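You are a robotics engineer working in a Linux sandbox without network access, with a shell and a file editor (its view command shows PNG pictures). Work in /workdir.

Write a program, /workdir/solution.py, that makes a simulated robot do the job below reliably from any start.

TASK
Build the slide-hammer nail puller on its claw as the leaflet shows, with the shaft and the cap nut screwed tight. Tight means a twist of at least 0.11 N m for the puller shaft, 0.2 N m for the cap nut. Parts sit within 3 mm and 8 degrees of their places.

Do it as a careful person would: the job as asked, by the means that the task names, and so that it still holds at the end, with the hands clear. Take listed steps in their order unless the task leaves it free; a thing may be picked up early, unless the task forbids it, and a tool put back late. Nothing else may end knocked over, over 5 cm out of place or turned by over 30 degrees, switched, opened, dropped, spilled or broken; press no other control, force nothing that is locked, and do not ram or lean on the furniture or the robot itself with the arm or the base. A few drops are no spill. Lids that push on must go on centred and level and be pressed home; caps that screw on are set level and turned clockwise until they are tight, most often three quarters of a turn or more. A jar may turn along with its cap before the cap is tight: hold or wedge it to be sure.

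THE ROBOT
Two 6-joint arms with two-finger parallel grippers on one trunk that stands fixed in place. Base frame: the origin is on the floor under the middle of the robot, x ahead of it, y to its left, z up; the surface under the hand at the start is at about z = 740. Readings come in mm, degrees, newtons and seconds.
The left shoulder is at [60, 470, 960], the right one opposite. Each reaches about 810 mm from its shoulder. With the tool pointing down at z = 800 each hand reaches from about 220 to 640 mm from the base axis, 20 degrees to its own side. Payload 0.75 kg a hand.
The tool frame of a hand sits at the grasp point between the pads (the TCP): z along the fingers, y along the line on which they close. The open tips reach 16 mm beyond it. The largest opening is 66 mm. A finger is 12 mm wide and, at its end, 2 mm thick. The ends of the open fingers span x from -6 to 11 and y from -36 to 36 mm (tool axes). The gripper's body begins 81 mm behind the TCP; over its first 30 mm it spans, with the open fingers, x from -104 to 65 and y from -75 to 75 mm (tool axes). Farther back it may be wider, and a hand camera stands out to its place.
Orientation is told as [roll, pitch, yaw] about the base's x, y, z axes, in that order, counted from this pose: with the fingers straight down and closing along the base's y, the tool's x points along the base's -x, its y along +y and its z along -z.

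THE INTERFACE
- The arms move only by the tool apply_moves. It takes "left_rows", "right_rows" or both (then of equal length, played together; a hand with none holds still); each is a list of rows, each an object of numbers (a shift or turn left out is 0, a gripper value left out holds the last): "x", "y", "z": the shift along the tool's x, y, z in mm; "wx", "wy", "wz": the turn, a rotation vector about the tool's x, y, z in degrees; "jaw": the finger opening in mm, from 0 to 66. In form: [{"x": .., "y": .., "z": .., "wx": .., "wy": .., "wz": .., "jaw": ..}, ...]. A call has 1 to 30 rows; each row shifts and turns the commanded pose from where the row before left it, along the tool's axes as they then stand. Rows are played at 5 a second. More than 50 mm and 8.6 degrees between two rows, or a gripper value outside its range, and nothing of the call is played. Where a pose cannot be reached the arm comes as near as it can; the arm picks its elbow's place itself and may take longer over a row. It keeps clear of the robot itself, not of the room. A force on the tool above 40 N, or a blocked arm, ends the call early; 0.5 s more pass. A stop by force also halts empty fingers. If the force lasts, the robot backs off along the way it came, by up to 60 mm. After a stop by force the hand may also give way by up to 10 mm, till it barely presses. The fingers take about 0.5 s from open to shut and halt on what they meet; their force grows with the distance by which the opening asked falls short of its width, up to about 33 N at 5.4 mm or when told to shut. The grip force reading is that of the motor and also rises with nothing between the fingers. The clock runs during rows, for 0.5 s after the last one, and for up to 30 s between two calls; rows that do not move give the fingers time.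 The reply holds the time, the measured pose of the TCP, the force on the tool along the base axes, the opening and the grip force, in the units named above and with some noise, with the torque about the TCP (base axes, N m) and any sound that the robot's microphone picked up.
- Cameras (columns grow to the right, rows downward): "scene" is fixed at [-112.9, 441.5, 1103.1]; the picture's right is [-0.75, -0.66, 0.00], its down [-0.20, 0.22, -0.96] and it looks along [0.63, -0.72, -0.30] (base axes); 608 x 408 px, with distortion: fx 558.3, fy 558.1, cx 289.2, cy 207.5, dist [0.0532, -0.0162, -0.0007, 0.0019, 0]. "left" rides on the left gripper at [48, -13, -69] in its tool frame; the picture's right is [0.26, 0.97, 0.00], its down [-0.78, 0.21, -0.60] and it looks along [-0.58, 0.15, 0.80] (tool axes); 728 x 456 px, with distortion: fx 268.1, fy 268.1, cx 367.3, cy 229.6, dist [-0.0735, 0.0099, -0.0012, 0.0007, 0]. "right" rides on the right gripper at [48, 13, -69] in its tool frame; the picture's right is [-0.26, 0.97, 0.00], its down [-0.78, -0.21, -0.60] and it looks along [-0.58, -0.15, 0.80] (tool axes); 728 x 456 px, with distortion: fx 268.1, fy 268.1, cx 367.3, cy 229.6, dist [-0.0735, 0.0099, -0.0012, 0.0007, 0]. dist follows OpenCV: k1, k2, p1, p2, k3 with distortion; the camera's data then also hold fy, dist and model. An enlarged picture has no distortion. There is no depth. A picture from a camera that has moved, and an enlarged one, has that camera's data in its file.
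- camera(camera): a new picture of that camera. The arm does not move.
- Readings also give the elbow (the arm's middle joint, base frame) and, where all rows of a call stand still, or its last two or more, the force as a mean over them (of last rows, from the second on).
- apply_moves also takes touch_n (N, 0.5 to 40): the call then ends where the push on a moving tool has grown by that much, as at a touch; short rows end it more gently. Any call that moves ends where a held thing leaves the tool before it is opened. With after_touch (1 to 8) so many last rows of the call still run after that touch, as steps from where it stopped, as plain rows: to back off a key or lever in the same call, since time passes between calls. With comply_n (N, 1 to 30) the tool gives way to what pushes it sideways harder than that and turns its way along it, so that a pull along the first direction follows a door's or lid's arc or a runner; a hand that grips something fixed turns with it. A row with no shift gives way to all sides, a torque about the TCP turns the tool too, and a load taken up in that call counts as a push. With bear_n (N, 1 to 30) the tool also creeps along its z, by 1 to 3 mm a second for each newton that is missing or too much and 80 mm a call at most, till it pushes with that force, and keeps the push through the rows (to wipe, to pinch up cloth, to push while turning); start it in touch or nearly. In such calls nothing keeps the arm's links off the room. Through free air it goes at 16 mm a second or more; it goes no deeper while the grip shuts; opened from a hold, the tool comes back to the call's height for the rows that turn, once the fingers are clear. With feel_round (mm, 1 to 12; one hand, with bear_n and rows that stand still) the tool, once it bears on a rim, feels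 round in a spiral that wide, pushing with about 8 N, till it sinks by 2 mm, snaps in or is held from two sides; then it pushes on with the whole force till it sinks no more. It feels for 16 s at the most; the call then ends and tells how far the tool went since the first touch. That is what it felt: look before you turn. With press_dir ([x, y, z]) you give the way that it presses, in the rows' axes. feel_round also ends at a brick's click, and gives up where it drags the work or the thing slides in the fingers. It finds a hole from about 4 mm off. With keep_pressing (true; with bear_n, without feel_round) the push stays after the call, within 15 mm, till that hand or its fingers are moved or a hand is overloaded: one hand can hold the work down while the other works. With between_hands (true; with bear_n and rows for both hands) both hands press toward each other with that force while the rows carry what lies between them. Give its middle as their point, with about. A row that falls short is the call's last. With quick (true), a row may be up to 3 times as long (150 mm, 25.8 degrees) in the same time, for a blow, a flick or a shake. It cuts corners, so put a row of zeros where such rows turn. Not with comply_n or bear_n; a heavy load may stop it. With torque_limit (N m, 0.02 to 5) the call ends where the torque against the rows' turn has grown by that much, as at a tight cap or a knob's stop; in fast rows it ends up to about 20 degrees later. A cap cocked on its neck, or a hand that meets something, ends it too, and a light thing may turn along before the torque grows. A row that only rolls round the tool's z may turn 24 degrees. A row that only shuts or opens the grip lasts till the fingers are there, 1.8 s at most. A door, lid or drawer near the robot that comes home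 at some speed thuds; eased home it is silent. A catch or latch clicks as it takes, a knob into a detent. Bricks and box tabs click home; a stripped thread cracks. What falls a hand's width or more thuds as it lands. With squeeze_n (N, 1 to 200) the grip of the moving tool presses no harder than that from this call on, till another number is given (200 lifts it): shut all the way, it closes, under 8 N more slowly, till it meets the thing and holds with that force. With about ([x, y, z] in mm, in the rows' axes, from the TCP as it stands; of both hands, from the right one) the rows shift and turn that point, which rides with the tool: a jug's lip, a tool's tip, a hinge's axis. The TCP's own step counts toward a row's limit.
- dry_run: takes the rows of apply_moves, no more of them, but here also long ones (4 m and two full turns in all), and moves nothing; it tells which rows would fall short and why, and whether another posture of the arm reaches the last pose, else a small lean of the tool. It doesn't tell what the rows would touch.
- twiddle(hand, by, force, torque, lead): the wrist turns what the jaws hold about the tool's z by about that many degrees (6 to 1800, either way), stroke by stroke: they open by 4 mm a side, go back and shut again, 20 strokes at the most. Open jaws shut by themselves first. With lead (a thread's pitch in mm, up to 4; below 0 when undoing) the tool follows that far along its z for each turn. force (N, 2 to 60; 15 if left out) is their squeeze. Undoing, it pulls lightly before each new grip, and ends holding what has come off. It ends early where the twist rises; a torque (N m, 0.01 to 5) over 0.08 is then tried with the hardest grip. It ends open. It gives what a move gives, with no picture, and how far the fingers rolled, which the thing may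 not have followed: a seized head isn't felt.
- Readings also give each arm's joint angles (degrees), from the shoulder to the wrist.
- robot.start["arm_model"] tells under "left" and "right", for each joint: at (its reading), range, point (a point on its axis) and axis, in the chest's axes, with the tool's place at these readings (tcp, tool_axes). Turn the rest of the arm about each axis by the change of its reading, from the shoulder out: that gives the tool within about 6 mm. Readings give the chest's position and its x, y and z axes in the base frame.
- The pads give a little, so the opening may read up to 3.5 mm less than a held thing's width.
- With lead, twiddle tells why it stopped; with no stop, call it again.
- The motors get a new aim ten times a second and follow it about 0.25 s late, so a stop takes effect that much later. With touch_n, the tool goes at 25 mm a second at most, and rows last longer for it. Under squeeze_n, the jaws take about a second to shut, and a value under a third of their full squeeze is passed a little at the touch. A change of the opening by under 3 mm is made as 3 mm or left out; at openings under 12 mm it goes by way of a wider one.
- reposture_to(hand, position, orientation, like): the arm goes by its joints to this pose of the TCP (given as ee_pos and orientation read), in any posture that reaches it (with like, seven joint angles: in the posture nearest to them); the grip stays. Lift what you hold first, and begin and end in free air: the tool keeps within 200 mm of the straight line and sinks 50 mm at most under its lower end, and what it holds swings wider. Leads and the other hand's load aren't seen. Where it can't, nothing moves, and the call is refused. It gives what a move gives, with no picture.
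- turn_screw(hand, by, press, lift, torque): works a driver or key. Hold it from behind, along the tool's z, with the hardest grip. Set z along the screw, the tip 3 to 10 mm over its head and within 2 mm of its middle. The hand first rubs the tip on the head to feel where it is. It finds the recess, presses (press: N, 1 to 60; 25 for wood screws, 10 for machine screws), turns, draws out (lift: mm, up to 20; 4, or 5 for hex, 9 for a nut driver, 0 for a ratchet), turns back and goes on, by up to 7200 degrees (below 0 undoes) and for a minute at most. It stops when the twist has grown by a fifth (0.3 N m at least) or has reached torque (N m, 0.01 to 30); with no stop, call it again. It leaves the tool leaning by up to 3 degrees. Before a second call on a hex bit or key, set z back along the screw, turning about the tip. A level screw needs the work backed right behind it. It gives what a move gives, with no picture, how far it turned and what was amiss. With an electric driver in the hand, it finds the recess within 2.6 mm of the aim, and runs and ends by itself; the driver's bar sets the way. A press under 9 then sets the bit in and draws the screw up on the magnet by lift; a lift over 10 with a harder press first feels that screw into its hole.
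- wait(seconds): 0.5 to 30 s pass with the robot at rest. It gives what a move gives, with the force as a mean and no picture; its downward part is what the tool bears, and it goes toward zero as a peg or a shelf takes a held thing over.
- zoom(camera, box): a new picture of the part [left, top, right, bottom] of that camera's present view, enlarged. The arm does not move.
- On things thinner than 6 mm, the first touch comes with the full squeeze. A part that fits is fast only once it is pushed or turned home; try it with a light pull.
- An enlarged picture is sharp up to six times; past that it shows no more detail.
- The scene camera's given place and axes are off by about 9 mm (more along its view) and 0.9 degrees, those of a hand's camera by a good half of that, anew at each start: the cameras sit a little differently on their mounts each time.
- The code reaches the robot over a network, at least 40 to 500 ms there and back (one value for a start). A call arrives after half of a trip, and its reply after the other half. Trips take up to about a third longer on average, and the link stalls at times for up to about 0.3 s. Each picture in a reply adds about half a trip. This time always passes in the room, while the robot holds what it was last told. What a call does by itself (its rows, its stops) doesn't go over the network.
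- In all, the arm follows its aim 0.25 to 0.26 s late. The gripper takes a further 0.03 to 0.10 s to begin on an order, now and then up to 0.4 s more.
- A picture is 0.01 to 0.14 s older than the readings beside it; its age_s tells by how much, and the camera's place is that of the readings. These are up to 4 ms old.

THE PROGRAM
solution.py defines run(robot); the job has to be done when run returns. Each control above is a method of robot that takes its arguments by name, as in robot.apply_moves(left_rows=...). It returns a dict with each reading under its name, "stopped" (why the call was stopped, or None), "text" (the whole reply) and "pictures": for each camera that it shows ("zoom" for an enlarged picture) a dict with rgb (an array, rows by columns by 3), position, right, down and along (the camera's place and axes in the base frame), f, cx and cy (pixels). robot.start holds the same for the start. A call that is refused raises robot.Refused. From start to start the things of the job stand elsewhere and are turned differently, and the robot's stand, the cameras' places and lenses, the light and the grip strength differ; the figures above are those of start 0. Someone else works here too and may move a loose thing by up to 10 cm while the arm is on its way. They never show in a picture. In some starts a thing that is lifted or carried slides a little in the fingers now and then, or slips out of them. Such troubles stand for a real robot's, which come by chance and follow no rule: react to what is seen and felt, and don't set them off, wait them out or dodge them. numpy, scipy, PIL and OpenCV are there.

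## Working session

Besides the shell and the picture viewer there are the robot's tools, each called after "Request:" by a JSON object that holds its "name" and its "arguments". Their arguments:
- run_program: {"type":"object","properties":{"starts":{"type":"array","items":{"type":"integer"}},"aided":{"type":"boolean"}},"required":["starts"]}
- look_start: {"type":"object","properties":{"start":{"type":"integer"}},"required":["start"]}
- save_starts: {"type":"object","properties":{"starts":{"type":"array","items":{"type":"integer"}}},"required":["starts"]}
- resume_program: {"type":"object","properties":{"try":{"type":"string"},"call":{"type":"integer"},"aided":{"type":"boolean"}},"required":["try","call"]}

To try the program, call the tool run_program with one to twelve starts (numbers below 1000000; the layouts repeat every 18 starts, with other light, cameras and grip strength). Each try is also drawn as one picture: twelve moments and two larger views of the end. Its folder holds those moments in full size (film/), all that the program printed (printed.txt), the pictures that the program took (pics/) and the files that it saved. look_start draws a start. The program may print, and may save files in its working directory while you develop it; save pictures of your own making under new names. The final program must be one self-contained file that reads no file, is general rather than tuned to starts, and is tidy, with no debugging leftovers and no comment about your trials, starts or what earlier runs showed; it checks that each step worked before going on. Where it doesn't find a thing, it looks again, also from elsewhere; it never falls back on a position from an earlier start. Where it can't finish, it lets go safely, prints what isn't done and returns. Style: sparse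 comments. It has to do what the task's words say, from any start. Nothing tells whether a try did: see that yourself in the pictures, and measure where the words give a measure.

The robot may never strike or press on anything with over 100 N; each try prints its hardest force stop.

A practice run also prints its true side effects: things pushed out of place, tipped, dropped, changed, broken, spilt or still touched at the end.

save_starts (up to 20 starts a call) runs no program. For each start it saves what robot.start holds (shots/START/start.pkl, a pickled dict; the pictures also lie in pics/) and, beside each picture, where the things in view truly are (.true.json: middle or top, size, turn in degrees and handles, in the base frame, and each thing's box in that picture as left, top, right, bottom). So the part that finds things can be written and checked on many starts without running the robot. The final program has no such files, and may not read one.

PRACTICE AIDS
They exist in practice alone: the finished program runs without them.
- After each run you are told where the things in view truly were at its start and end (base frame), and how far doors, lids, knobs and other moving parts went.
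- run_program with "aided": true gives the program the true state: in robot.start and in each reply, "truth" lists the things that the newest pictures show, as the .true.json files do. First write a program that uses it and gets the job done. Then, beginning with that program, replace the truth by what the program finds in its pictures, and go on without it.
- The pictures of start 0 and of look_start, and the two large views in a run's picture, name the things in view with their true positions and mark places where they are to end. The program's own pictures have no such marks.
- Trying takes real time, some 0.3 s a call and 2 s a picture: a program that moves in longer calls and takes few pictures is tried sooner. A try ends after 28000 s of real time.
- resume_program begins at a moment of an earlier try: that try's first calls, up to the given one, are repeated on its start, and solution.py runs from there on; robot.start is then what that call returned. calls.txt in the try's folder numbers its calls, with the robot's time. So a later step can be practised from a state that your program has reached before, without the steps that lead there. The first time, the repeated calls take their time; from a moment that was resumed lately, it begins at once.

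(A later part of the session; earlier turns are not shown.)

```bash
cd /workdir; grep -v ' way ' runs/027_start34/log.txt | awk '/STATE.*cap nut/{f=1} f' | cut -c1-330 | sed 's/  */ /g' | head -90
```

```text
1314 STATE 758 cap nut
1323 confirm 50 cap nut share 0.66 moved [-0.4 -0.1 0.4] lean [ 0. -0. -0.]
1332 picked cap nut right F [-2.4 -5. 2.1] T [0.03, 0.0, -0.06] o 26.9 [('cap nut', [415.0, 78.0, 750.0], -161.0, 0, [740.0, 760.0])]
1334 mount cap nut right 40.0 [ 0. 0. 15.] 1 36.2
1350 align 51 cap nut share 0.67 moved [ 0.7 0.5 -0.3] lean [ 1.1 -2. -0. ]
1350 post 0.48 [ 0.4 -0.1 0.4] [ -0.4 0.7 230.6]
1356 threaded [ -0.6 1. 228.8] cap nut right F [6.3 6. 2.7] T [0.05, 0.21, 0.06] o 26.6 [('cap nut', [500.0, -49.0, 1008.0], -152.0, 0, [998.0, 1018.0])]
1365 started cap nut right F [-4.2 -9.6 -2.2] T [0.56, 0.03, 0.12] o 26.6 [('cap nut', [499.0, -48.0, 1008.0], 160.0, 0, [998.0, 1018.0])]
1375 flip right [ 42.4 11.2 91.4 -45.9 -12. 41.3] [ 525.9 -99.7 1097.4]
1380 reach cap nut right -1 90 113.25 -26.75 [ -1.5 -1.5 -12.8]
1395 friction [ 8. 8. 8. 7. 5. 5. 10. 10. 10. 8.]
1413 stroke [5, 0, 1, 0, -2, 1, 1, 3, 5, 6] [0.5 0.1 0.4] [ 0.2 0.3 -0.4] cap nut right F [-2.9 -7.6 -0.3] T [0.25, -0.24, 0.09] o 26.3 [('cap nut', [500.0, -49.0, 1008.0], 19.0, 0, [998.0, 1018.0])]
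1432 stroke [8, 4, 2, 4, -1, 4, 1, 5, 2, 5] [ 0.4 -0.1 -0.4] [ 0.7 0.5 -0.7] cap nut right F [-4.1 -8.7 -1.5] T [0.28, -0.23, 0.07] o 26.6 [('cap nut', [500.0, -49.0, 1007.0], -125.0, 0, [997.0, 1017.0])]
1453 stroke [6, 5, 3, 2, -1, 7, 7, 1, 4, 3] [ 0.4 0. -0.4] [ 1.8 -0.4 -1. ] cap nut right F [-4.5 -9. -0.8] T [0.16, -0.19, 0.06] o 26.6 [('cap nut', [501.0, -49.0, 1007.0], 102.0, 0, [997.0, 1017.0])]
1473 stroke [5, 3, 0, 0, 0, 3, 4, 1, 4, 4] [ 1. -0.3 -0. ] [ 0.7 0.7 -0.7] cap nut right F [-4. -8.3 -0.9] T [0.23, -0.13, 0.06] o 26.3 [('cap nut', [501.0, -49.0, 1006.0], -40.0, 0, [996.0, 1016.0])]
1492 stroke [2, 7, 2, 5, -3, 2, 1, 6, 6, 4] [ 0.4 -0.7 0.7] [ 1.4 0.3 -0.1] cap nut right F [-3.8 -8. -0.6] T [0.18, -0.27, 0.07] o 26.6 [('cap nut', [502.0, -49.0, 1006.0], 174.0, 0, [996.0, 1016.0])]
1512 stroke [1, 3, 7, 0, 3, 3, 0, 1, 8, 5] [-0.3 -0.2 0.2] [ 1. 0.6 -0.7] cap nut right F [-3.8 -7.8 -0.6] T [0.26, -0.22, 0.08] o 27.2 [('cap nut', [502.0, -49.0, 1005.0], 34.0, 0, [995.0, 1015.0])]
1532 stroke [9, 4, 4, 2, 0, 4, 2, 3, 4, 6] [ 0.1 -0.6 -0.4] [ 0.7 0.9 -1.1] cap nut right F [-3.4 -9.3 -1.1] T [0.28, -0.21, 0.08] o 26.3 [('cap nut', [502.0, -49.0, 1005.0], -103.0, 0, [995.0, 1015.0])]
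1551 stroke [5, 2, 3, 8, 0, 1, -1, 0, 5, 6] [-0.1 -0.4 0.1] [ 1.2 0.5 -0.4] cap nut right F [-3.6 -8.5 -0.3] T [0.22, -0.18, 0.09] o 26.6 [('cap nut', [502.0, -49.0, 1004.0], 113.0, 0, [994.0, 1014.0])]
1571 stroke [2, 2, 1, 0, 0, 4, -1, 3, 7, 7] [ 0.2 -0.7 -0. ] [ 0.9 1.2 -0.6] cap nut right F [-5.2 -9. -0.6] T [0.28, -0.25, 0.09] o 27.2 [('cap nut', [502.0, -49.0, 1004.0], -28.0, 1, [994.0, 1014.0])]
1591 stroke [6, 6, 3, 0, 1, 4, 7, 4, 5, 5] [-0.1 -0.1 -0.4] [ 0.9 0.9 -1.3] cap nut right F [-3.5 -8.6 -0.5] T [0.31, -0.09, 0.08] o 26.6 [('cap nut', [501.0, -48.0, 1003.0], -165.0, 0, [993.0, 1013.0])]
1611 stroke [2, 9, 3, 6, 0, 5, 5, 3, 0, 7] [-0.1 -0.8 0.8] [1.1 1. 0.1] cap nut right F [-4.7 -9. -0.4] T [0.24, -0.25, 0.09] o 26.6 [('cap nut', [502.0, -49.0, 1003.0], 51.0, 0, [993.0, 1013.0])]
1631 stroke [6, 4, 4, 3, 0, 3, 0, 3, 2, 4] [ 0.8 -0.4 -0.3] [ 1.4 1.3 -0.8] cap nut right F [-5.1 -9. -0.2] T [0.24, -0.07, 0.06] o 27.2 [('cap nut', [502.0, -48.0, 1002.0], -90.0, 1, [992.0, 1013.0])]
1651 stroke [6, 5, 0, -1, 2, 3, 2, 10, 6, 3] [ 0.1 -0.1 0.1] [ 1.4 0.8 -1.1] cap nut right F [-3.7 -9.3 -0.8] T [0.29, -0.12, 0.06] o 26.6 [('cap nut', [502.0, -48.0, 1002.0], 135.0, 0, [992.0, 1012.0])]
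1671 stroke [2, 4, 2, 0, 0, 0, 5, 6, 2, 3] [ 0.1 -0.3 0. ] [ 1.3 1. -0.6] cap nut right F [-3.7 -8.7 -1.4] T [0.26, -0.26, 0.06] o 26.6 [('cap nut', [502.0, -49.0, 1001.0], -8.0, 0, [991.0, 1012.0])]
1690 stroke [12, 1, -1, 2, 0, 7, 6, 11, 19, 25] [-0.3 -0.3 1. ] [ 0.9 1.6 -0.5] cap nut right F [-4.4 -9.1 -0.7] T [0.22, -0.11, 0.27] o 27.4 [('cap nut', [502.0, -48.0, 1001.0], -148.0, 0, [991.0, 1011.0])]
1703 stroke [21, 25, 28, 25] [-0.2 0.4 -0.4] [ 0.9 3.1 -1. ] cap nut right F [ 9.7 9.6 -3.7] T [0.07, -0.14, 0.33] o 23.8 [('cap nut', [497.0, -53.0, 1001.0], -163.0, 1, [990.0, 1011.0])]
1710 stroke [16, 19] [ 0.1 -0.3 0.4] [-1.4 3.6 0.2] cap nut right F [ 8.3 6.2 -4. ] T [0.08, -0.18, 0.26] o 24.1 [('cap nut', [499.0, -52.0, 1001.0], -163.0, 1, [991.0, 1011.0])]
1717 stroke [13, 15] [ 0.4 -0.3 -0. ] [-1. 3.6 -0.2] cap nut right F [ 7.2 5.9 -3.6] T [0.12, -0.15, 0.22] o 24.1 [('cap nut', [499.0, -52.0, 1001.0], -163.0, 1, [991.0, 1011.0])]
1725 stroke [13, -5] [-0.1 -0.2 0.5] [-1. 3.6 0.2] cap nut right F [ 6.6 5.4 -2.8] T [-0.01, -0.15, 0.01] o 24.1 [('cap nut', [499.0, -52.0, 1001.0], -164.0, 1, [991.0, 1011.0])]
1733 stroke [13, 15] [ 0.5 -1. -0.6] [-1. 3.2 -1. ] cap nut right F [ 6.8 5.9 -3.3] T [-0.01, -0.15, 0.22] o 24.4 [('cap nut', [500.0, -52.0, 1001.0], -164.0, 1, [991.0, 1011.0])]
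1739 stroke [16, 16] [ 0. -0.2 -0.1] [-0.9 3.6 -0.3] cap nut right F [ 8.2 6.2 -3.7] T [0.05, -0.18, 0.23] o 24.1 [('cap nut', [499.0, -53.0, 1001.0], -164.0, 1, [991.0, 1011.0])]
1747 stroke [16, 18] [-0.1 -0.1 0.3] [-1.3 3.5 0.3] cap nut right F [ 7.2 7.3 -3.4] T [-0.02, -0.19, 0.25] o 24.1 [('cap nut', [499.0, -53.0, 1001.0], -165.0, 1, [991.0, 1011.0])]
1755 stroke [16, 17] [-0.1 0.1 0.4] [-1. 3.9 0.2] cap nut right F [ 8.2 6.2 -2.4] T [-0.07, -0.16, 0.24] o 24.1 [('cap nut', [499.0, -53.0, 1001.0], -165.0, 1, [991.0, 1011.0])]
1762 stroke [12, 12] [ 0. -0.5 0.5] [-1.2 3.5 0.4] cap nut right F [ 8. 6.7 -2.8] T [0.14, -0.26, 0.19] o 24.1 [('cap nut', [499.0, -52.0, 1001.0], -165.0, 1, [991.0, 1011.0])]
1769 stroke [16, 10] [-0.7 -0.3 -0.7] [-1.3 3.6 -0.8] cap nut right F [ 7.3 6. -2.7] T [0.05, -0.16, 0.17] o 24.4 [('cap nut', [499.0, -53.0, 1001.0], -165.0, 1, [991.0, 1011.0])]
1776 stroke [8, 10] [-0.3 -0.5 0.4] [-0.9 4.1 0. ] cap nut right F [ 7.6 6.2 -3.2] T [0.14, -0.16, 0.17] o 24.1 [('cap nut', [499.0, -52.0, 1001.0], -165.0, 1, [991.0, 1011.0])]
1782 stroke [9, 10] [ 0.5 -0.3 0.4] [-0.8 3.7 -0.2] cap nut right F [ 8. 5.9 -2.6] T [-0.01, -0.16, 0.17] o 24.1 [('cap nut', [500.0, -53.0, 1001.0], -166.0, 1, [991.0, 1011.0])]
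1789 stroke [13, 18] [-0.1 0.1 0.2] [-0.8 3.8 -0. ] cap nut right F [ 8. 6.3 -2.8] T [0.04, -0.17, 0.25] o 24.1 [('cap nut', [499.0, -53.0, 1001.0], -166.0, 1, [991.0, 1011.0])]
1796 stroke [7, 13] [ 0.5 -0.6 0. ] [-1.2 3.4 -0.4] cap nut right F [ 8.5 6.8 -3.7] T [0.17, -0.25, 0.2] o 24.1 [('cap nut', [499.0, -53.0, 1001.0], -166.0, 1, [991.0, 1011.0])]
1803 stroke [8, 10] [ 0. -0.8 0.9] [-1.1 3.6 0.6] cap nut right F [ 7.8 5.3 -3.3] T [0.09, -0.15, 0.17] o 24.1 [('cap nut', [500.0, -52.0, 1001.0], -166.0, 1, [991.0, 1011.0])]
1810 stroke [16, 18] [-0.8 0.3 -0. ] [-0.6 3.9 -0. ] cap nut right F [ 7.2 5.1 -4.3] T [0.12, -0.16, 0.25] o 24.1 [('cap nut', [500.0, -53.0, 1001.0], -167.0, 1, [991.0, 1011.0])]
1817 stroke [11, 14] [0.6 0.3 0.8] [-1. 3.7 0.5] cap nut right F [ 7.8 5.6 -3.2] T [0.04, -0.15, 0.21] o 24.1 [('cap nut', [499.0, -53.0, 1001.0], -168.0, 1, [991.0, 1011.0])]
1825 stroke [7, 12] [ 0.4 -0.8 -0.1] [-0.8 3.8 -0.4] cap nut right F [ 7.6 5.5 -3.8] T [0.04, -0.16, 0.19] o 24.4 [('cap nut', [500.0, -52.0, 1001.0], -168.0, 1, [991.0, 1011.0])]
1832 stroke [7, 9] [-0.1 -0.5 0.8] [-0.7 3.7 0.3] cap nut right F [ 6. 5.4 -2.2] T [0.09, -0.17, 0.16] o 24.1 [('cap nut', [500.0, -53.0, 1001.0], -168.0, 1, [991.0, 1011.0])]
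1839 stroke [8, 14] [ 0.1 0. -0. ] [-0.8 3.8 -0.2] cap nut right F [ 6.9 5.1 -3.9] T [0.13, -0.17, 0.21] o 24.1 [('cap nut', [500.0, -52.0, 1001.0], -168.0, 1, [991.0, 1011.0])]
1846 stroke [8, 19] [ 0. -0.7 -0.2] [-0.5 4.1 -0.5] cap nut right F [ 7.8 6.1 -4.1] T [0.08, -0.2, 0.26] o 24.1 [('cap nut', [500.0, -53.0, 1001.0], -168.0, 1, [991.0, 1011.0])]
1854 stroke [9, 21] [-0. 0.1 0.1] [-0.7 4.3 0.1] cap nut right F [ 8.3 6.2 -3.7] T [0.11, -0.18, 0.28] o 23.8 [('cap nut', [499.0, -53.0, 1001.0], -168.0, 1, [991.0, 1011.0])]
1861 stroke [7, 13] [-0.5 -0. 0.7] [-0.5 3.9 0.3] cap nut right F [ 7.6 5.6 -3.8] T [0.09, -0.17, 0.2] o 24.1 [('cap nut', [500.0, -52.0, 1001.0], -169.0, 1, [991.0, 1011.0])]
1868 stroke [6, 20] [ 0.6 -0. 0.3] [-0.3 3.6 -0.1] cap nut right F [ 7.9 4.6 -3.9] T [0.05, -0.13, 0.26] o 24.4 [('cap nut', [500.0, -52.0, 1001.0], -170.0, 1, [991.0, 1011.0])]
1876 stroke [4, 30] [ 0.6 -0.1 0.1] [-0.3 4.1 0. ] cap nut right F [ 7. 5.1 -2.9] T [0.0, -0.17, 0.37] o 24.1 [('cap nut', [500.0, -53.0, 1001.0], -173.0, 1, [991.0, 1011.0])]
1883 stroke [2, 30] [0.3 0.2 0.5] [-0.6 4.5 0.2] cap nut right F [ 7.9 5.3 -3. ] T [0.03, -0.14, 0.37] o 24.1 [('cap nut', [500.0, -52.0, 1001.0], -173.0, 1, [991.0, 1011.0])]
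1890 stroke [2, 23] [0.2 0. 0.2] [-0.7 4.5 0.2] cap nut right F [ 6.3 5.2 -3.6] T [0.02, -0.12, 0.31] o 24.1 [('cap nut', [500.0, -52.0, 1001.0], -174.0, 1, [991.0, 1011.0])]
1898 stroke [3, 30] [ 0.3 -0.1 0.2] [-0.1 4. -0. ] cap nut right F [ 7.7 5.3 -0.1] T [0.12, -0.16, 0.37] o 24.4 [('cap nut', [500.0, -52.0, 1001.0], -174.0, 0, [991.0, 1011.0])]
1905 seated 52 cap nut share 0.63 moved [-1.4 -1.7 -0. ] lean [-0. -0. -0.]
1905 sighted cap nut 0.63 0.36 -0.03
1905 PRINT Trying again: the cap nut does not get tight.
1908 flip right [ 23. 25.3 90.9 -11.3 12. -10.3] [ 658.5 -227.2 1020.7]
1923 seated 53 cap nut share 0.6 moved [-1.3 -0.2 0. ] lean [ 0. 0. -0.]
1923 sighted cap nut 0.6 0.38 0.04
1927 flip right [ 49.1 14.1 90. -57.6 -12. 58.5] [ 489.7 -43.2 1085. ]
1933 reach cap nut right -1 90 108.32 -26.68 [ -1.1 -2.5 -13. ]
1947 friction [10. 10. 10. 7. 5. 5. 8. 11. 11. 11.]
1956 stroke [9, 14] [ 0.6 -0. -0.6] [-0.9 2.7 -0.9] cap nut right F [ 8.9 7.5 -2.6] T [0.08, -0.18, 0.22] o 24.4 [('cap nut', [498.0, -53.0, 1001.0], -174.0, 1, [990.0, 1011.0])]
1963 stroke [10, 18] [ 0.2 0.4 -0.3] [-0.7 2.9 -0.9] cap nut right F [ 9.1 6. -2.5] T [0.15, -0.17, 0.26] o 24.4 [('cap nut', [498.0, -53.0, 1001.0], -175.0, 1, [991.0, 1011.0])]
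1970 stroke [7, 22] [ 0.3 0.6 -0.1] [-1.1 3.8 -0.3] cap nut right F [10.1 8.8 -2.9] T [0.12, -0.18, 0.31] o 23.8 [('cap nut', [497.0, -54.0, 1001.0], -175.0, 1, [990.0, 1011.0])]
1976 stroke [4, 32] [ 0.2 -0.6 0.2] [-0.4 2.9 -0.3] cap nut right F [ 8.2 6.2 -2.2] T [0.08, -0.22, 0.4] o 24.1 [('cap nut', [498.0, -53.0, 1001.0], -179.0, 1, [990.0, 1011.0])]
1984 stroke [3, 27] [-0.3 0.3 0.9] [-0.5 3.4 0.3] cap nut right F [ 8.6 6.1 -2.5] T [0.08, -0.14, 0.35] o 24.1 [('cap nut', [498.0, -53.0, 1001.0], -179.0, 1, [990.0, 1011.0])]
1991 stroke [2, 26] [ 0. -0.2 -0.1] [-0.8 3.3 -0.3] cap nut right F [ 8.7 6.5 -2.7] T [0.08, -0.07, 0.34] o 24.1 [('cap nut', [497.0, -53.0, 1001.0], -179.0, 1, [990.0, 1011.0])]
1997 stroke [1, 25] [ 0.5 0.3 -0.2] [-1. 3.2 -0.4] cap nut right F [ 9.5 7.2 -2.9] T [0.0, -0.17, 0.33] o 24.1 [('cap nut', [497.0, -53.0, 1001.0], -179.0, 1, [990.0, 1011.0])]
2004 stroke [2, 19] [-0. 0.6 0.2] [-1.4 3.4 -0.1] cap nut right F [ 9.2 6.6 -1.4] T [0.05, -0.21, 0.28] o 24.1 [('cap nut', [497.0, -53.0, 1001.0], -179.0, 1, [990.0, 1011.0])]
2011 stroke [1, 20] [ 0.7 -0. 0.3] [-0.6 3. -0.3] cap nut right F [ 9.3 6.2 -2.4] T [0.1, -0.12, 0.28] o 24.1 [('cap nut', [498.0, -53.0, 1001.0], -179.0, 1, [990.0, 1011.0])]
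2018 stroke [2, 13] [0.2 0.1 0.2] [-0.7 3.2 -0.3] cap nut right F [ 9.2 6.9 -2. ] T [0.12, -0.16, 0.21] o 24.1 [('cap nut', [497.0, -53.0, 1001.0], -179.0, 1, [990.0, 1011.0])]
2026 stroke [4, 17] [-0.3 0.5 0.3] [-0.8 3. 0. ] cap nut right F [ 9.8 6.2 -2. ] T [0.0, -0.1, 0.25] o 24.1 [('cap nut', [497.0, -53.0, 1001.0], -179.0, 1, [990.0, 1011.0])]
2033 stroke [-5, 21] [0.3 0.1 0.7] [-0.8 3.6 0.2] cap nut right F [ 8.8 6.4 -1.7] T [0.04, -0.1, 0.29] o 24.1 [('cap nut', [498.0, -53.0, 1001.0], -179.0, 1, [990.0, 1011.0])]
2040 stroke [0, 27] [0.3 0.1 0.5] [-1. 3.6 0.1] cap nut right F [ 9. 5.7 -3.4] T [0.09, -0.2, 0.35] o 24.1 [('cap nut', [497.0, -53.0, 1001.0], -180.0, 1, [990.0, 1011.0])]
2047 stroke [4, 24] [-0.1 0.3 0.3] [-0.9 3.5 0.1] cap nut right F [ 8.8 6.7 -2.6] T [0.13, -0.21, 0.33] o 24.1 [('cap nut', [497.0, -53.0, 1001.0], -179.0, 1, [990.0, 1011.0])]
2054 stroke [5, 25] [ 0.5 -0.1 0.4] [-0.5 3.8 -0.2] cap nut right F [ 9.3 5.2 -2.8] T [0.11, -0.18, 0.33] o 24.1 [('cap nut', [498.0, -53.0, 1001.0], -180.0, 1, [991.0, 1011.0])]
2062 stroke [5, 25] [-0.2 0.4 -0.2] [-0.4 3.5 -0.5] cap nut right F [ 7.5 7.1 -2.8] T [0.12, -0.16, 0.34] o 24.1 [('cap nut', [498.0, -53.0, 1001.0], -180.0, 1, [991.0, 1011.0])]
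2069 stroke [4, 24] [0.7 0. 0.5] [-1. 3.7 0. ] cap nut right F [ 8.8 6.6 -2.8] T [0.07, -0.13, 0.33] o 24.1 [('cap nut', [497.0, -53.0, 1001.0], -180.0, 1, [990.0, 1011.0])]
2076 stroke [4, 22] [0.5 0.5 0.2] [-0.2 3.6 -0.2] cap nut right F [ 7.9 6.2 -3.3] T [0.08, -0.18, 0.3] o 24.1 [('cap nut', [498.0, -53.0, 1001.0], 180.0, 1, [991.0, 1011.0])]
2084 stroke [6, 16] [0. 0.4 0.5] [-0.5 3.7 -0.1] cap nut right F [ 8.5 6.7 -2. ] T [0.02, -0.14, 0.25] o 24.1 [('cap nut', [498.0, -53.0, 1001.0], -180.0, 1, [990.0, 1011.0])]
2091 stroke [5, 18] [-0.2 0.3 0.8] [-0.8 3.9 0.4] cap nut right F [ 9.2 6.6 -2.8] T [0.08, -0.22, 0.27] o 24.1 [('cap nut', [498.0, -53.0, 1001.0], -180.0, 1, [990.0, 1011.0])]
2098 stroke [1, 22] [0.5 0.2 0.7] [-0.9 4.3 0.4] cap nut right F [8.8 5. 0.3] T [0.05, -0.16, 0.31] o 24.1 [('cap nut', [497.0, -52.0, 1001.0], 180.0, 1, [991.0, 1011.0])]
2105 stroke [7, 17] [0.3 0.4 0.6] [-0.7 4.2 0.2] cap nut right F [ 7.9 5.6 -2.4] T [0.07, -0.15, 0.26] o 24.1 [('cap nut', [498.0, -53.0, 1001.0], 180.0, 1, [991.0, 1011.0])]
2112 stroke [5, 20] [ 0.2 0.4 -0.1] [-0.2 4.1 -0.4] cap nut right F [ 8.2 5.8 -2.4] T [0.08, -0.19, 0.29] o 24.1 [('cap nut', [498.0, -52.0, 1001.0], 180.0, 1, [991.0, 1011.0])]
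2120 stroke [0, 13] [0.5 0.3 0.4] [-0.2 4. 0.2] cap nut right F [ 7.8 7. -2.5] T [0.13, -0.2, 0.22] o 24.1 [('cap nut', [498.0, -53.0, 1001.0], -180.0, 1, [990.0, 1011.0])]
2127 stroke [4, 19] [ 0. 0.4 -0.2] [-1.3 4.2 -0.9] cap nut right F [ 9.2 6. -2.3] T [0.04, -0.25, 0.28] o 24.1 [('cap nut', [497.0, -52.0, 1001.0], 180.0, 1, [990.0, 1011.0])]
2134 stroke [3, 19] [0. 0.5 0.7] [-0.7 4.3 0.2] cap nut right F [ 9.4 5.2 -2.4] T [0.07, -0.19, 0.28] o 24.1 [('cap nut', [498.0, -52.0, 1001.0], 180.0, 1, [991.0, 1011.0])]
2142 stroke [-2, 19] [-0.2 -0.2 0.6] [-0.8 4.3 -0. ] cap nut right F [ 9. 6.2 -2.4] T [0.03, -0.22, 0.28] o 24.1 [('cap nut', [497.0, -52.0, 1001.0], -180.0, 1, [991.0, 1011.0])]
```

```bash
cd /workdir; ls runs | sed 's/_start.*//' | uniq -c | tr '\n' ' '; ls runs/027_start34 | grep -v 'shot\|state' ; tail -30 runs/027_start34/printed.txt | cut -c1-300
```

```text
      1 002       1 003       1 004       1 005       1 006       1 007       1 008       1 009       1 010       1 011       1 012       3 013       7 014       4 015       3 016       1 017      10 018      10 019       1 020       1 021       1 022       1 023       1 024      12 025      10 027 calls.txt
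film
film.png
log.txt
pics
printed.txt
solution.py
```

```bash
cd /workdir; for s in 21 27 32 34 36 38 42 44 48; do echo "== $s"; grep -v ' way ' runs/027_start$s/log.txt | grep 'reach cap\|stroke.*cap nut' | awk '/reach/{print; next} {a[NR]=$0; if ($0 ~ /, 100[01]\.0\]/) print}' | sed 's/  */ /g; s/cap nut [a-z]* F.*\] o/ o/; s/\[(.cap nut., //; s/, \[9[89].*//' | cut -c1-200 | head -9; done
```

```text
== 21
1449 reach cap nut right 1 48 108.8 -26.2 [ -0.8 -2. -13.4]
1727 stroke [5, 3, 3, 1, -1, 2, 0, 2, 0, 4] [-0.2 -0.4 -0.1] [ 1.8 1.4 -0.4]  o 27.2 [451.0, -97.0, 1001.0], 63.0, 0
1745 stroke [6, 9, 11, 18, 15, 25, 34, 0, 10, 6] [0.8 0.9 1.1] [ 8. -4.1 1.3]  o 23.7 [447.0, -97.0, 1001.0], -25.0, 1
1758 stroke [42, 14, 12, 24, 21, 19] [ 0.7 -1.6 -1.3] [ 4.6 3.5 -0. ]  o 23.7 [444.0, -100.0, 1001.0], -37.0, 1
1768 stroke [29, 2, -3, 14] [0.6 0.5 0.2] [2.2 7.1 0.5]  o 23.7 [445.0, -101.0, 1001.0], -37.0, 1
1777 stroke [32, 5, 0, 19] [ 0.6 -0.1 0.6] [2.1 6.6 0.7]  o 23.7 [445.0, -101.0, 1001.0], -38.0, 1
1786 stroke [26, -1, 5, 13] [0.1 0.4 0.5] [2.7 6.7 0.4]  o 23.7 [445.0, -101.0, 1001.0], -38.0, 1
1795 stroke [31, 1, 0, 18] [ 0.2 0.2 -0.7] [ 2.6 6.8 -0.3]  o 23.7 [445.0, -101.0, 1001.0], -38.0, 1
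1804 stroke [31, -1, 2, 13] [ 0.9 0.1 -0.4] [ 2.7 7. -0.3]  o 23.7 [445.0, -101.0, 1001.0], -38.0, 1
== 27
1247 reach cap nut right 1 48 109.19 -30.81 [ -2.2 -2.6 -12.2]
1510 stroke [2, 1, 5, 2, -1, 1, 2, 3, 7, 8] [ 0. -1.1 0.3] [-0.4 1. 0.3]  o 26.6 [450.0, -149.0, 1001.0], 44.0, 0
1528 stroke [4, 5, 6, 2, -3, 4, 14, 18, 25, 41] [0.3 0.3 0.4] [-0. 0.3 0. ]  o 27.0 [449.0, -149.0, 1001.0], -98.0, 0
1539 stroke [24, 3, 17, 18] [-0.8 0.4 -0.1] [-0. 5.7 0. ]  o 24.1 [444.0, -152.0, 1001.0], -100.0, 1
1548 stroke [21, 23, 20, 14] [-0.3 -0.9 -0.6] [-0.6 5.3 -0. ]  o 24.1 [443.0, -152.0, 1001.0], -101.0, 2
1558 stroke [15, 17, 23, 17] [-0.6 0. 1.3] [-0.6 5. 1.6]  o 24.1 [444.0, -153.0, 1001.0], -102.0, 2
== 32
1164 reach cap nut right 1 48 113.82 -26.18 [ -0.8 -2.7 -11.9]
1415 stroke [9, 1, 5, 9, 3, 0, 3, 1, 0, 1] [ 0.8 -0.4 1. ] [2. 0.2 1.7]  o 26.7 [451.0, -99.0, 1001.0], 142.0, 0
1432 stroke [8, 5, 3, 6, 3, 1, 13, 15, 20, 6] [0.8 0.7 0.3] [ 3. -0.9 0.6]  o 26.5 [450.0, -99.0, 1001.0], 13.0, 0
1445 stroke [40, 14, 33, 4, 2, 20] [ 1.5 0.4 -0. ] [4.3 2.4 1.5]  o 24.1 [444.0, -102.0, 1001.0], -3.0, 1
1456 stroke [28, 7, 14, 23] [1.3 0.3 0.3] [2. 5.4 0.8]  o 24.0 [445.0, -103.0, 1001.0], -3.0, 1
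== 34
1380 reach cap nut right -1 90 113.25 -26.75 [ -1.5 -1.5 -12.8]
1671 stroke [2, 4, 2, 0, 0, 0, 5, 6, 2, 3] [ 0.1 -0.3 0. ] [ 1.3 1. -0.6]  o 26.6 [502.0, -49.0, 1001.0], -8.0, 0
1690 stroke [12, 1, -1, 2, 0, 7, 6, 11, 19, 25] [-0.3 -0.3 1. ] [ 0.9 1.6 -0.5]  o 27.4 [502.0, -48.0, 1001.0], -148.0, 0
1703 stroke [21, 25, 28, 25] [-0.2 0.4 -0.4] [ 0.9 3.1 -1. ]  o 23.8 [497.0, -53.0, 1001.0], -163.0, 1
1710 stroke [16, 19] [ 0.1 -0.3 0.4] [-1.4 3.6 0.2]  o 24.1 [499.0, -52.0, 1001.0], -163.0, 1
1717 stroke [13, 15] [ 0.4 -0.3 -0. ] [-1. 3.6 -0.2]  o 24.1 [499.0, -52.0, 1001.0], -163.0, 1
1725 stroke [13, -5] [-0.1 -0.2 0.5] [-1. 3.6 0.2]  o 24.1 [499.0, -52.0, 1001.0], -164.0, 1
1733 stroke [13, 15] [ 0.5 -1. -0.6] [-1. 3.2 -1. ]  o 24.4 [500.0, -52.0, 1001.0], -164.0, 1
1739 stroke [16, 16] [ 0. -0.2 -0.1] [-0.9 3.6 -0.3]  o 24.1 [499.0, -53.0, 1001.0], -164.0, 1
== 36
1296 reach cap nut right 1 48 103.99 -31.01 [ -2.6 -4.7 -11.3]
1597 stroke [3, 2, 2, 6, 1, 0, 3, -2, 3, 3] [ 0.7 -0.4 -0.3] [ 0.7 -0.5 -0.9]  o 27.1 [450.0, -150.0, 1001.0], -151.0, 0
1616 stroke [12, 9, 14, 18, 19, 28, 33, 14, 40, 9] [ 0.5 -0.8 -0.6] [ 3.1 -3.4 -0.9]  o 25.9 [448.0, -150.0, 1001.0], 124.0, 1
1635 stroke [23, 32, 21, 16, 17, 0, 36, 19, 40, 4] [ 0.5 -0.3 -0.1] [ 2.9 -2.9 -1.1]  o 26.4 [448.0, -150.0, 1001.0], 122.0, 0
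1655 stroke [27, 35, 31, 5, 16, 7, 40, 17, 36, 6] [ 1. 0.1 -1.1] [ 3.1 -3.1 -1.5]  o 26.4 [449.0, -150.0, 1001.0], 121.0, 0
== 38
1133 reach cap nut right 1 48 104.22 -30.78 [ -0.2 -4.1 -14.5]
1389 stroke [0, -2, 1, 3, 1, 1, 6, 4, 4, 9] [ 0. -0.3 0.1] [-0. 0.5 0.2]  o 26.2 [449.0, -149.0, 1001.0], -107.0, 0
1405 stroke [8, 7, 11, 14, 4, 16, 29, 39, 15, 2] [-0.8 0.2 0.1] [ 4.9 -4.9 -0.2]  o 24.4 [446.0, -149.0, 1001.0], 168.0, 1
1415 stroke [26, 9, 20] [0.7 0.3 0.1] [-0.4 5.8 0.3]  o 24.1 [445.0, -153.0, 1001.0], 167.0, 1
1423 stroke [26, 6, 5, 20] [ 0. 0.2 -0.3] [0.6 5.7 0.3]  o 23.7 [444.0, -152.0, 1001.0], 166.0, 2
1431 stroke [24, 4, 7] [ 0.2 0.4 -1. ] [-0.7 5.5 -0.6]  o 24.6 [445.0, -152.0, 1001.0], 166.0, 1
1438 stroke [23, 5, 7] [-0. 0.4 1.1] [-0.3 5.9 1.3]  o 24.4 [445.0, -152.0, 1001.0], 165.0, 1
1445 stroke [26, 5, 8] [ 0.1 -0.4 -0.8] [-0.3 5.4 -0.6]  o 24.4 [445.0, -153.0, 1001.0], 165.0, 1
1453 stroke [23, 5, 25, 29] [ 0.8 -0.8 0.2] [1. 5.5 0.9]  o 23.8 [444.0, -152.0, 1001.0], 165.0, 1
== 42
1376 reach cap nut right 1 48 113.06 -26.94 [ -1.6 -0.6 -12.9]
1643 stroke [1, 5, -1, 4, -1, 2, 5, 0, 6, 2] [ 0.2 -0.5 -0.2] [ 0.9 -1.7 -0.5]  o 27.0 [450.0, -100.0, 1001.0], -30.0, 0
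1661 stroke [1, 0, 6, 0, -2, 2, 6, 10, 10, 14] [-0.3 -0.2 0.4] [ 1.7 -1.9 0.2]  o 26.4 [450.0, -100.0, 1001.0], -161.0, 0
1675 stroke [22, 13, 31, 31, 12, 6] [-0.2 -1. -0.1] [2.2 0.6 0.6]  o 24.2 [444.0, -103.0, 1001.0], 171.0, 2
1686 stroke [15, 32, 19, 17] [ 0.6 -0.6 0.1] [0.8 2.9 0.2]  o 24.1 [445.0, -104.0, 1001.0], 171.0, 1
1695 stroke [0, 34, 21, 3] [-0.3 -0.3 -0.2] [ 1.6 2.8 -0.3]  o 24.4 [446.0, -104.0, 1001.0], 171.0, 1
== 44
1214 reach cap nut right 1 48 101.58 -33.42 [ 0.1 -2.6 -11.9]
1500 stroke [2, 0, 3, 3, 0, -1, -2, 2, 6, 8] [ 0. -1.2 0.4] [ 0.4 -0.5 0.4]  o 26.5 [500.0, -149.0, 1001.0], -109.0, 0
1518 stroke [9, 5, 6, -6, 6, 9, 16, 29, 28, 21] [-0.3 0.7 1.1] [ 3. -4.1 0.8]  o 25.9 [497.0, -149.0, 1001.0], 157.0, 1
1530 stroke [6, 33, 6, 2] [ 0.2 -0.3 1.1] [0.2 3.4 1. ]  o 24.5 [494.0, -152.0, 1001.0], 157.0, 1
1540 stroke [4, 32, 11, 9] [-0.5 0.2 0.8] [0.3 3. 1.1]  o 24.5 [494.0, -153.0, 1001.0], 156.0, 2
1549 stroke [1, 34, 3, 10] [ 0.3 0.3 -1. ] [ 0.2 3.3 -0.5]  o 24.5 [494.0, -153.0, 1001.0], 156.0, 2
== 48
1111 reach cap nut right 1 48 108.42 -26.58 [ -2.2 -2.3 -12.5]
1368 stroke [1, 2, -2, 3, 2, 8, 2, -1, 5, 5] [ 0.4 -0.6 0.5] [0.3 2. 0.3]  o 27.3 [451.0, -97.0, 1001.0], -56.0, 0
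1385 stroke [6, 8, 5, 15, 20, 30, 29, 14, 23, -2] [ 0.3 -0.2 0.6] [ 3.8 -0.7 0.3]  o 25.7 [448.0, -97.0, 1001.0], -144.0, 0
1396 stroke [17, 18, 19, 20, 12] [ 0.3 0. -0.2] [2.1 5.3 0.9]  o 24.2 [444.0, -100.0, 1001.0], -144.0, 1
1406 stroke [25, 18, 19, 20, 11] [ 0.4 -0.4 -0.1] [2.2 5.2 0.7]  o 24.2 [445.0, -100.0, 1001.0], -145.0, 1
```

```bash
cd /workdir; for s in 21 27 32 34 36 38 42 44 46 48; do echo "== $s"; grep -v ' way ' runs/027_start$s/log.txt | grep 'reach puller\|stroke.*puller' | awk '/reach/{print prev; print; n=($7<65 || $8-$9<100); next} {prev=$0; if (n) print}' | sed 's/  */ /g; s/puller shaft [a-z]* F.*\] o/ o/; s/\[(.puller sh., //; s/, \[7[67].*//' | cut -c1-220 | tail -5; done
```

```text
== 21

510 reach puller shaft right -1 65 113.59 -26.41 [-2.5 -4. -9.5]
665 stroke [3, 6, 1, 10, 12] [-0.4 -0.9 0.8] [ 0. 0.3 -0.2]  o 11.2 [449.0, -99.0, 886.0], 40.0, 0
681 reach puller shaft right 1 50 138.59 48.59 [-2.7 -1.9 -8.3]
708 stroke [8, 12, 23, 15, 48, 40] [-0.3 -0.5 -0.5] [-0.9 1.4 -0.7]  o 17.6 [451.0, -99.0, 886.0], 27.0, 0
== 27
383 stroke [5, 10, -3, 0, 0, 13] [ 0.2 -0.8 0. ] [-1.1 0.4 -1.4]  o 11.1 [450.0, -151.0, 886.0], 41.0, 0
396 stroke [14, 2, 10, 17] [-0.4 0.1 -1.2] [-3.5 1. -2.6]  o 11.1 [449.0, -150.0, 886.0], 36.0, 1
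396 stroke [14, 2, 10, 17] [-0.4 0.1 -1.2] [-3.5 1. -2.6]  o 11.1 [449.0, -150.0, 886.0], 36.0, 1
413 reach puller shaft right 1 50 148.94 48.94 [-4.1 -3.8 -8.5]
444 stroke [2, 0, -16, 1, 15, 18, 22, 39] [ 0.3 0.3 -0.1] [-1.2 2. -0.2]  o 17.4 [450.0, -150.0, 886.0], 28.0, 0
== 32

286 reach puller shaft right -1 65 113.71 -26.29 [ -0.9 -3.2 -10. ]
436 stroke [0, 0, -4, 7, 12, 13] [ 0.6 -0. 1.2] [-0.1 0.6 -0.2]  o 11.4 [450.0, -99.0, 886.0], 11.0, 0
452 reach puller shaft right 1 50 138.71 48.71 [-1.9 -4.3 -9.3]
481 stroke [17, 22, 20, 17, 15, 14, 7, 6, -3, 9, 39, 38] [ 1.3 -0.3 -0.4] [-1.2 -1.2 -0.2]  o 17.8 [451.0, -95.0, 886.0], -4.0, 0
== 34

231 reach puller shaft right -1 65 113.18 -26.82 [ -3.7 -3.8 -11.9]
400 stroke [1, 2, 0, 6, 19, 12] [-0. 0. 0.4] [ 0.2 0.2 -1. ]  o 11.2 [499.0, -49.0, 886.0], 60.0, 0
426 reach puller shaft left -1 64 -24.3 -89.3 [ -5.5 4.4 -12.9]
451 stroke [12, 15, 20, 20, 30, 34] [ 0.8 -0.2 -0.2] [ 0.5 -0.2 0. ]  o 17.4 [500.0, -49.0, 886.0], 45.0, 0
== 36
430 stroke [3, 1, -1, 1, 7, 11] [ 1. -0.1 -0.5] [-0.7 3. -1.7]  o 11.3 [451.0, -149.0, 886.0], 91.0, 1
445 stroke [0, 6, 1, 9, 12] [ 1.3 -0.1 -0. ] [ 1.4 2.2 -1.4]  o 11.0 [450.0, -148.0, 886.0], 36.0, 0
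445 stroke [0, 6, 1, 9, 12] [ 1.3 -0.1 -0. ] [ 1.4 2.2 -1.4]  o 11.0 [450.0, -148.0, 886.0], 36.0, 0
462 reach puller shaft right 1 50 148.83 48.83 [-1.9 -3.3 -8.4]
496 stroke [2, -3, -10, 6, 17, 18, 15, 24, 41] [ 0.5 1.1 -1.2] [-1.2 2.8 -0.9]  o 17.3 [451.0, -150.0, 886.0], 24.0, 0
== 38
445 stroke [-1, 0, -4, 2, 3, 6] [ 0.1 -0.2 -0.2] [-2.1 2. -1.2]  o 11.1 [450.0, -150.0, 886.0], 83.0, 0
455 stroke [4, 10, 10] [-0.1 -0.4 -0.7] [-1. 1. -1.2]  o 11.2 [450.0, -150.0, 886.0], 33.0, 0
455 stroke [4, 10, 10] [-0.1 -0.4 -0.7] [-1. 1. -1.2]  o 11.2 [450.0, -150.0, 886.0], 33.0, 0
467 reach puller shaft right 1 50 29.0 -66.0 [-4.5 -3.9 -9.3]
495 stroke [14, -1, -3, 0, 9, 14, 18, 21, 38, 34] [-0.9 0.8 1. ] [2.4 0.1 0.7]  o 17.2 [450.0, -150.0, 886.0], 19.0, 0
== 42

438 reach puller shaft right -1 65 112.74 -27.26 [-2.5 -2.9 -9.9]
595 stroke [9, 3, 3, 9, 11] [ 0.9 -1.1 -0.4] [-2.3 1.4 -1.6]  o 11.3 [450.0, -100.0, 886.0], 7.0, 0
612 reach puller shaft right 1 50 137.74 47.74 [ -2.9 -3.5 -10. ]
637 stroke [16, 24, 23] [ 0.7 -1.2 0.4] [ 0.4 -1.7 0.6]  o 19.0 [450.0, -100.0, 886.0], -6.0, 0
== 44

337 reach puller shaft right -1 65 106.49 -33.51 [-2.6 -3.1 -9.3]
520 stroke [-2, 4, 3] [ 0.4 -0.8 -0.8] [-0.7 -0.5 -1.7]  o 11.2 [499.0, -151.0, 886.0], 41.0, 0
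533 reach puller shaft right 1 50 31.49 -58.51 [-5.3 -3.3 -9.8]
563 stroke [2, -3, -6, 15, 19, 19, 32, 27] [-1.4 -0.2 0.2] [1.1 0. 0.1]  o 17.5 [499.0, -150.0, 886.0], 29.0, 0
== 46
416 stroke [3, 5, -3, 2, 7, 2, 2, 6, 6, 0, 0, 6] [ 1.4 -0.4 -0. ] [-2.2 -0.3 -0.1]  o 16.8 [452.0, -98.0, 889.0], 47.0, 1
471 reach puller shaft right -1 65 114.13 -25.87 [ -2.2 -3.5 -10.7]
625 stroke [15, 15] [ 0.5 -0.4 -0.8] [ 1.1 0.6 -0.8]  o 11.4 [451.0, -98.0, 886.0], 34.0, 1
640 reach puller shaft right 1 50 134.13 69.13 [ -2.9 -3.2 -10.7]
665 stroke [-2, 19, 14, 38, 47] [0.3 0.5 0.5] [-0.7 0.9 0.3]  o 17.4 [451.0, -98.0, 886.0], 25.0, 0
== 48

221 reach puller shaft right -1 65 113.33 -26.67 [ -3.5 -3.1 -11.1]
364 stroke [0, 2, 5, 13, 12] [ 0.1 -0.2 -0.4] [-1.5 1. -1.3]  o 11.3 [449.0, -98.0, 886.0], 59.0, 0
378 reach puller shaft right 1 50 33.33 -51.67 [ -4.2 -3.9 -10.1]
401 stroke [19, 16, 21, 21, 31, 29] [-0.2 0. 0.4] [0.6 1.1 0.3]  o 17.6 [449.0, -99.0, 886.0], 43.0, 0
```

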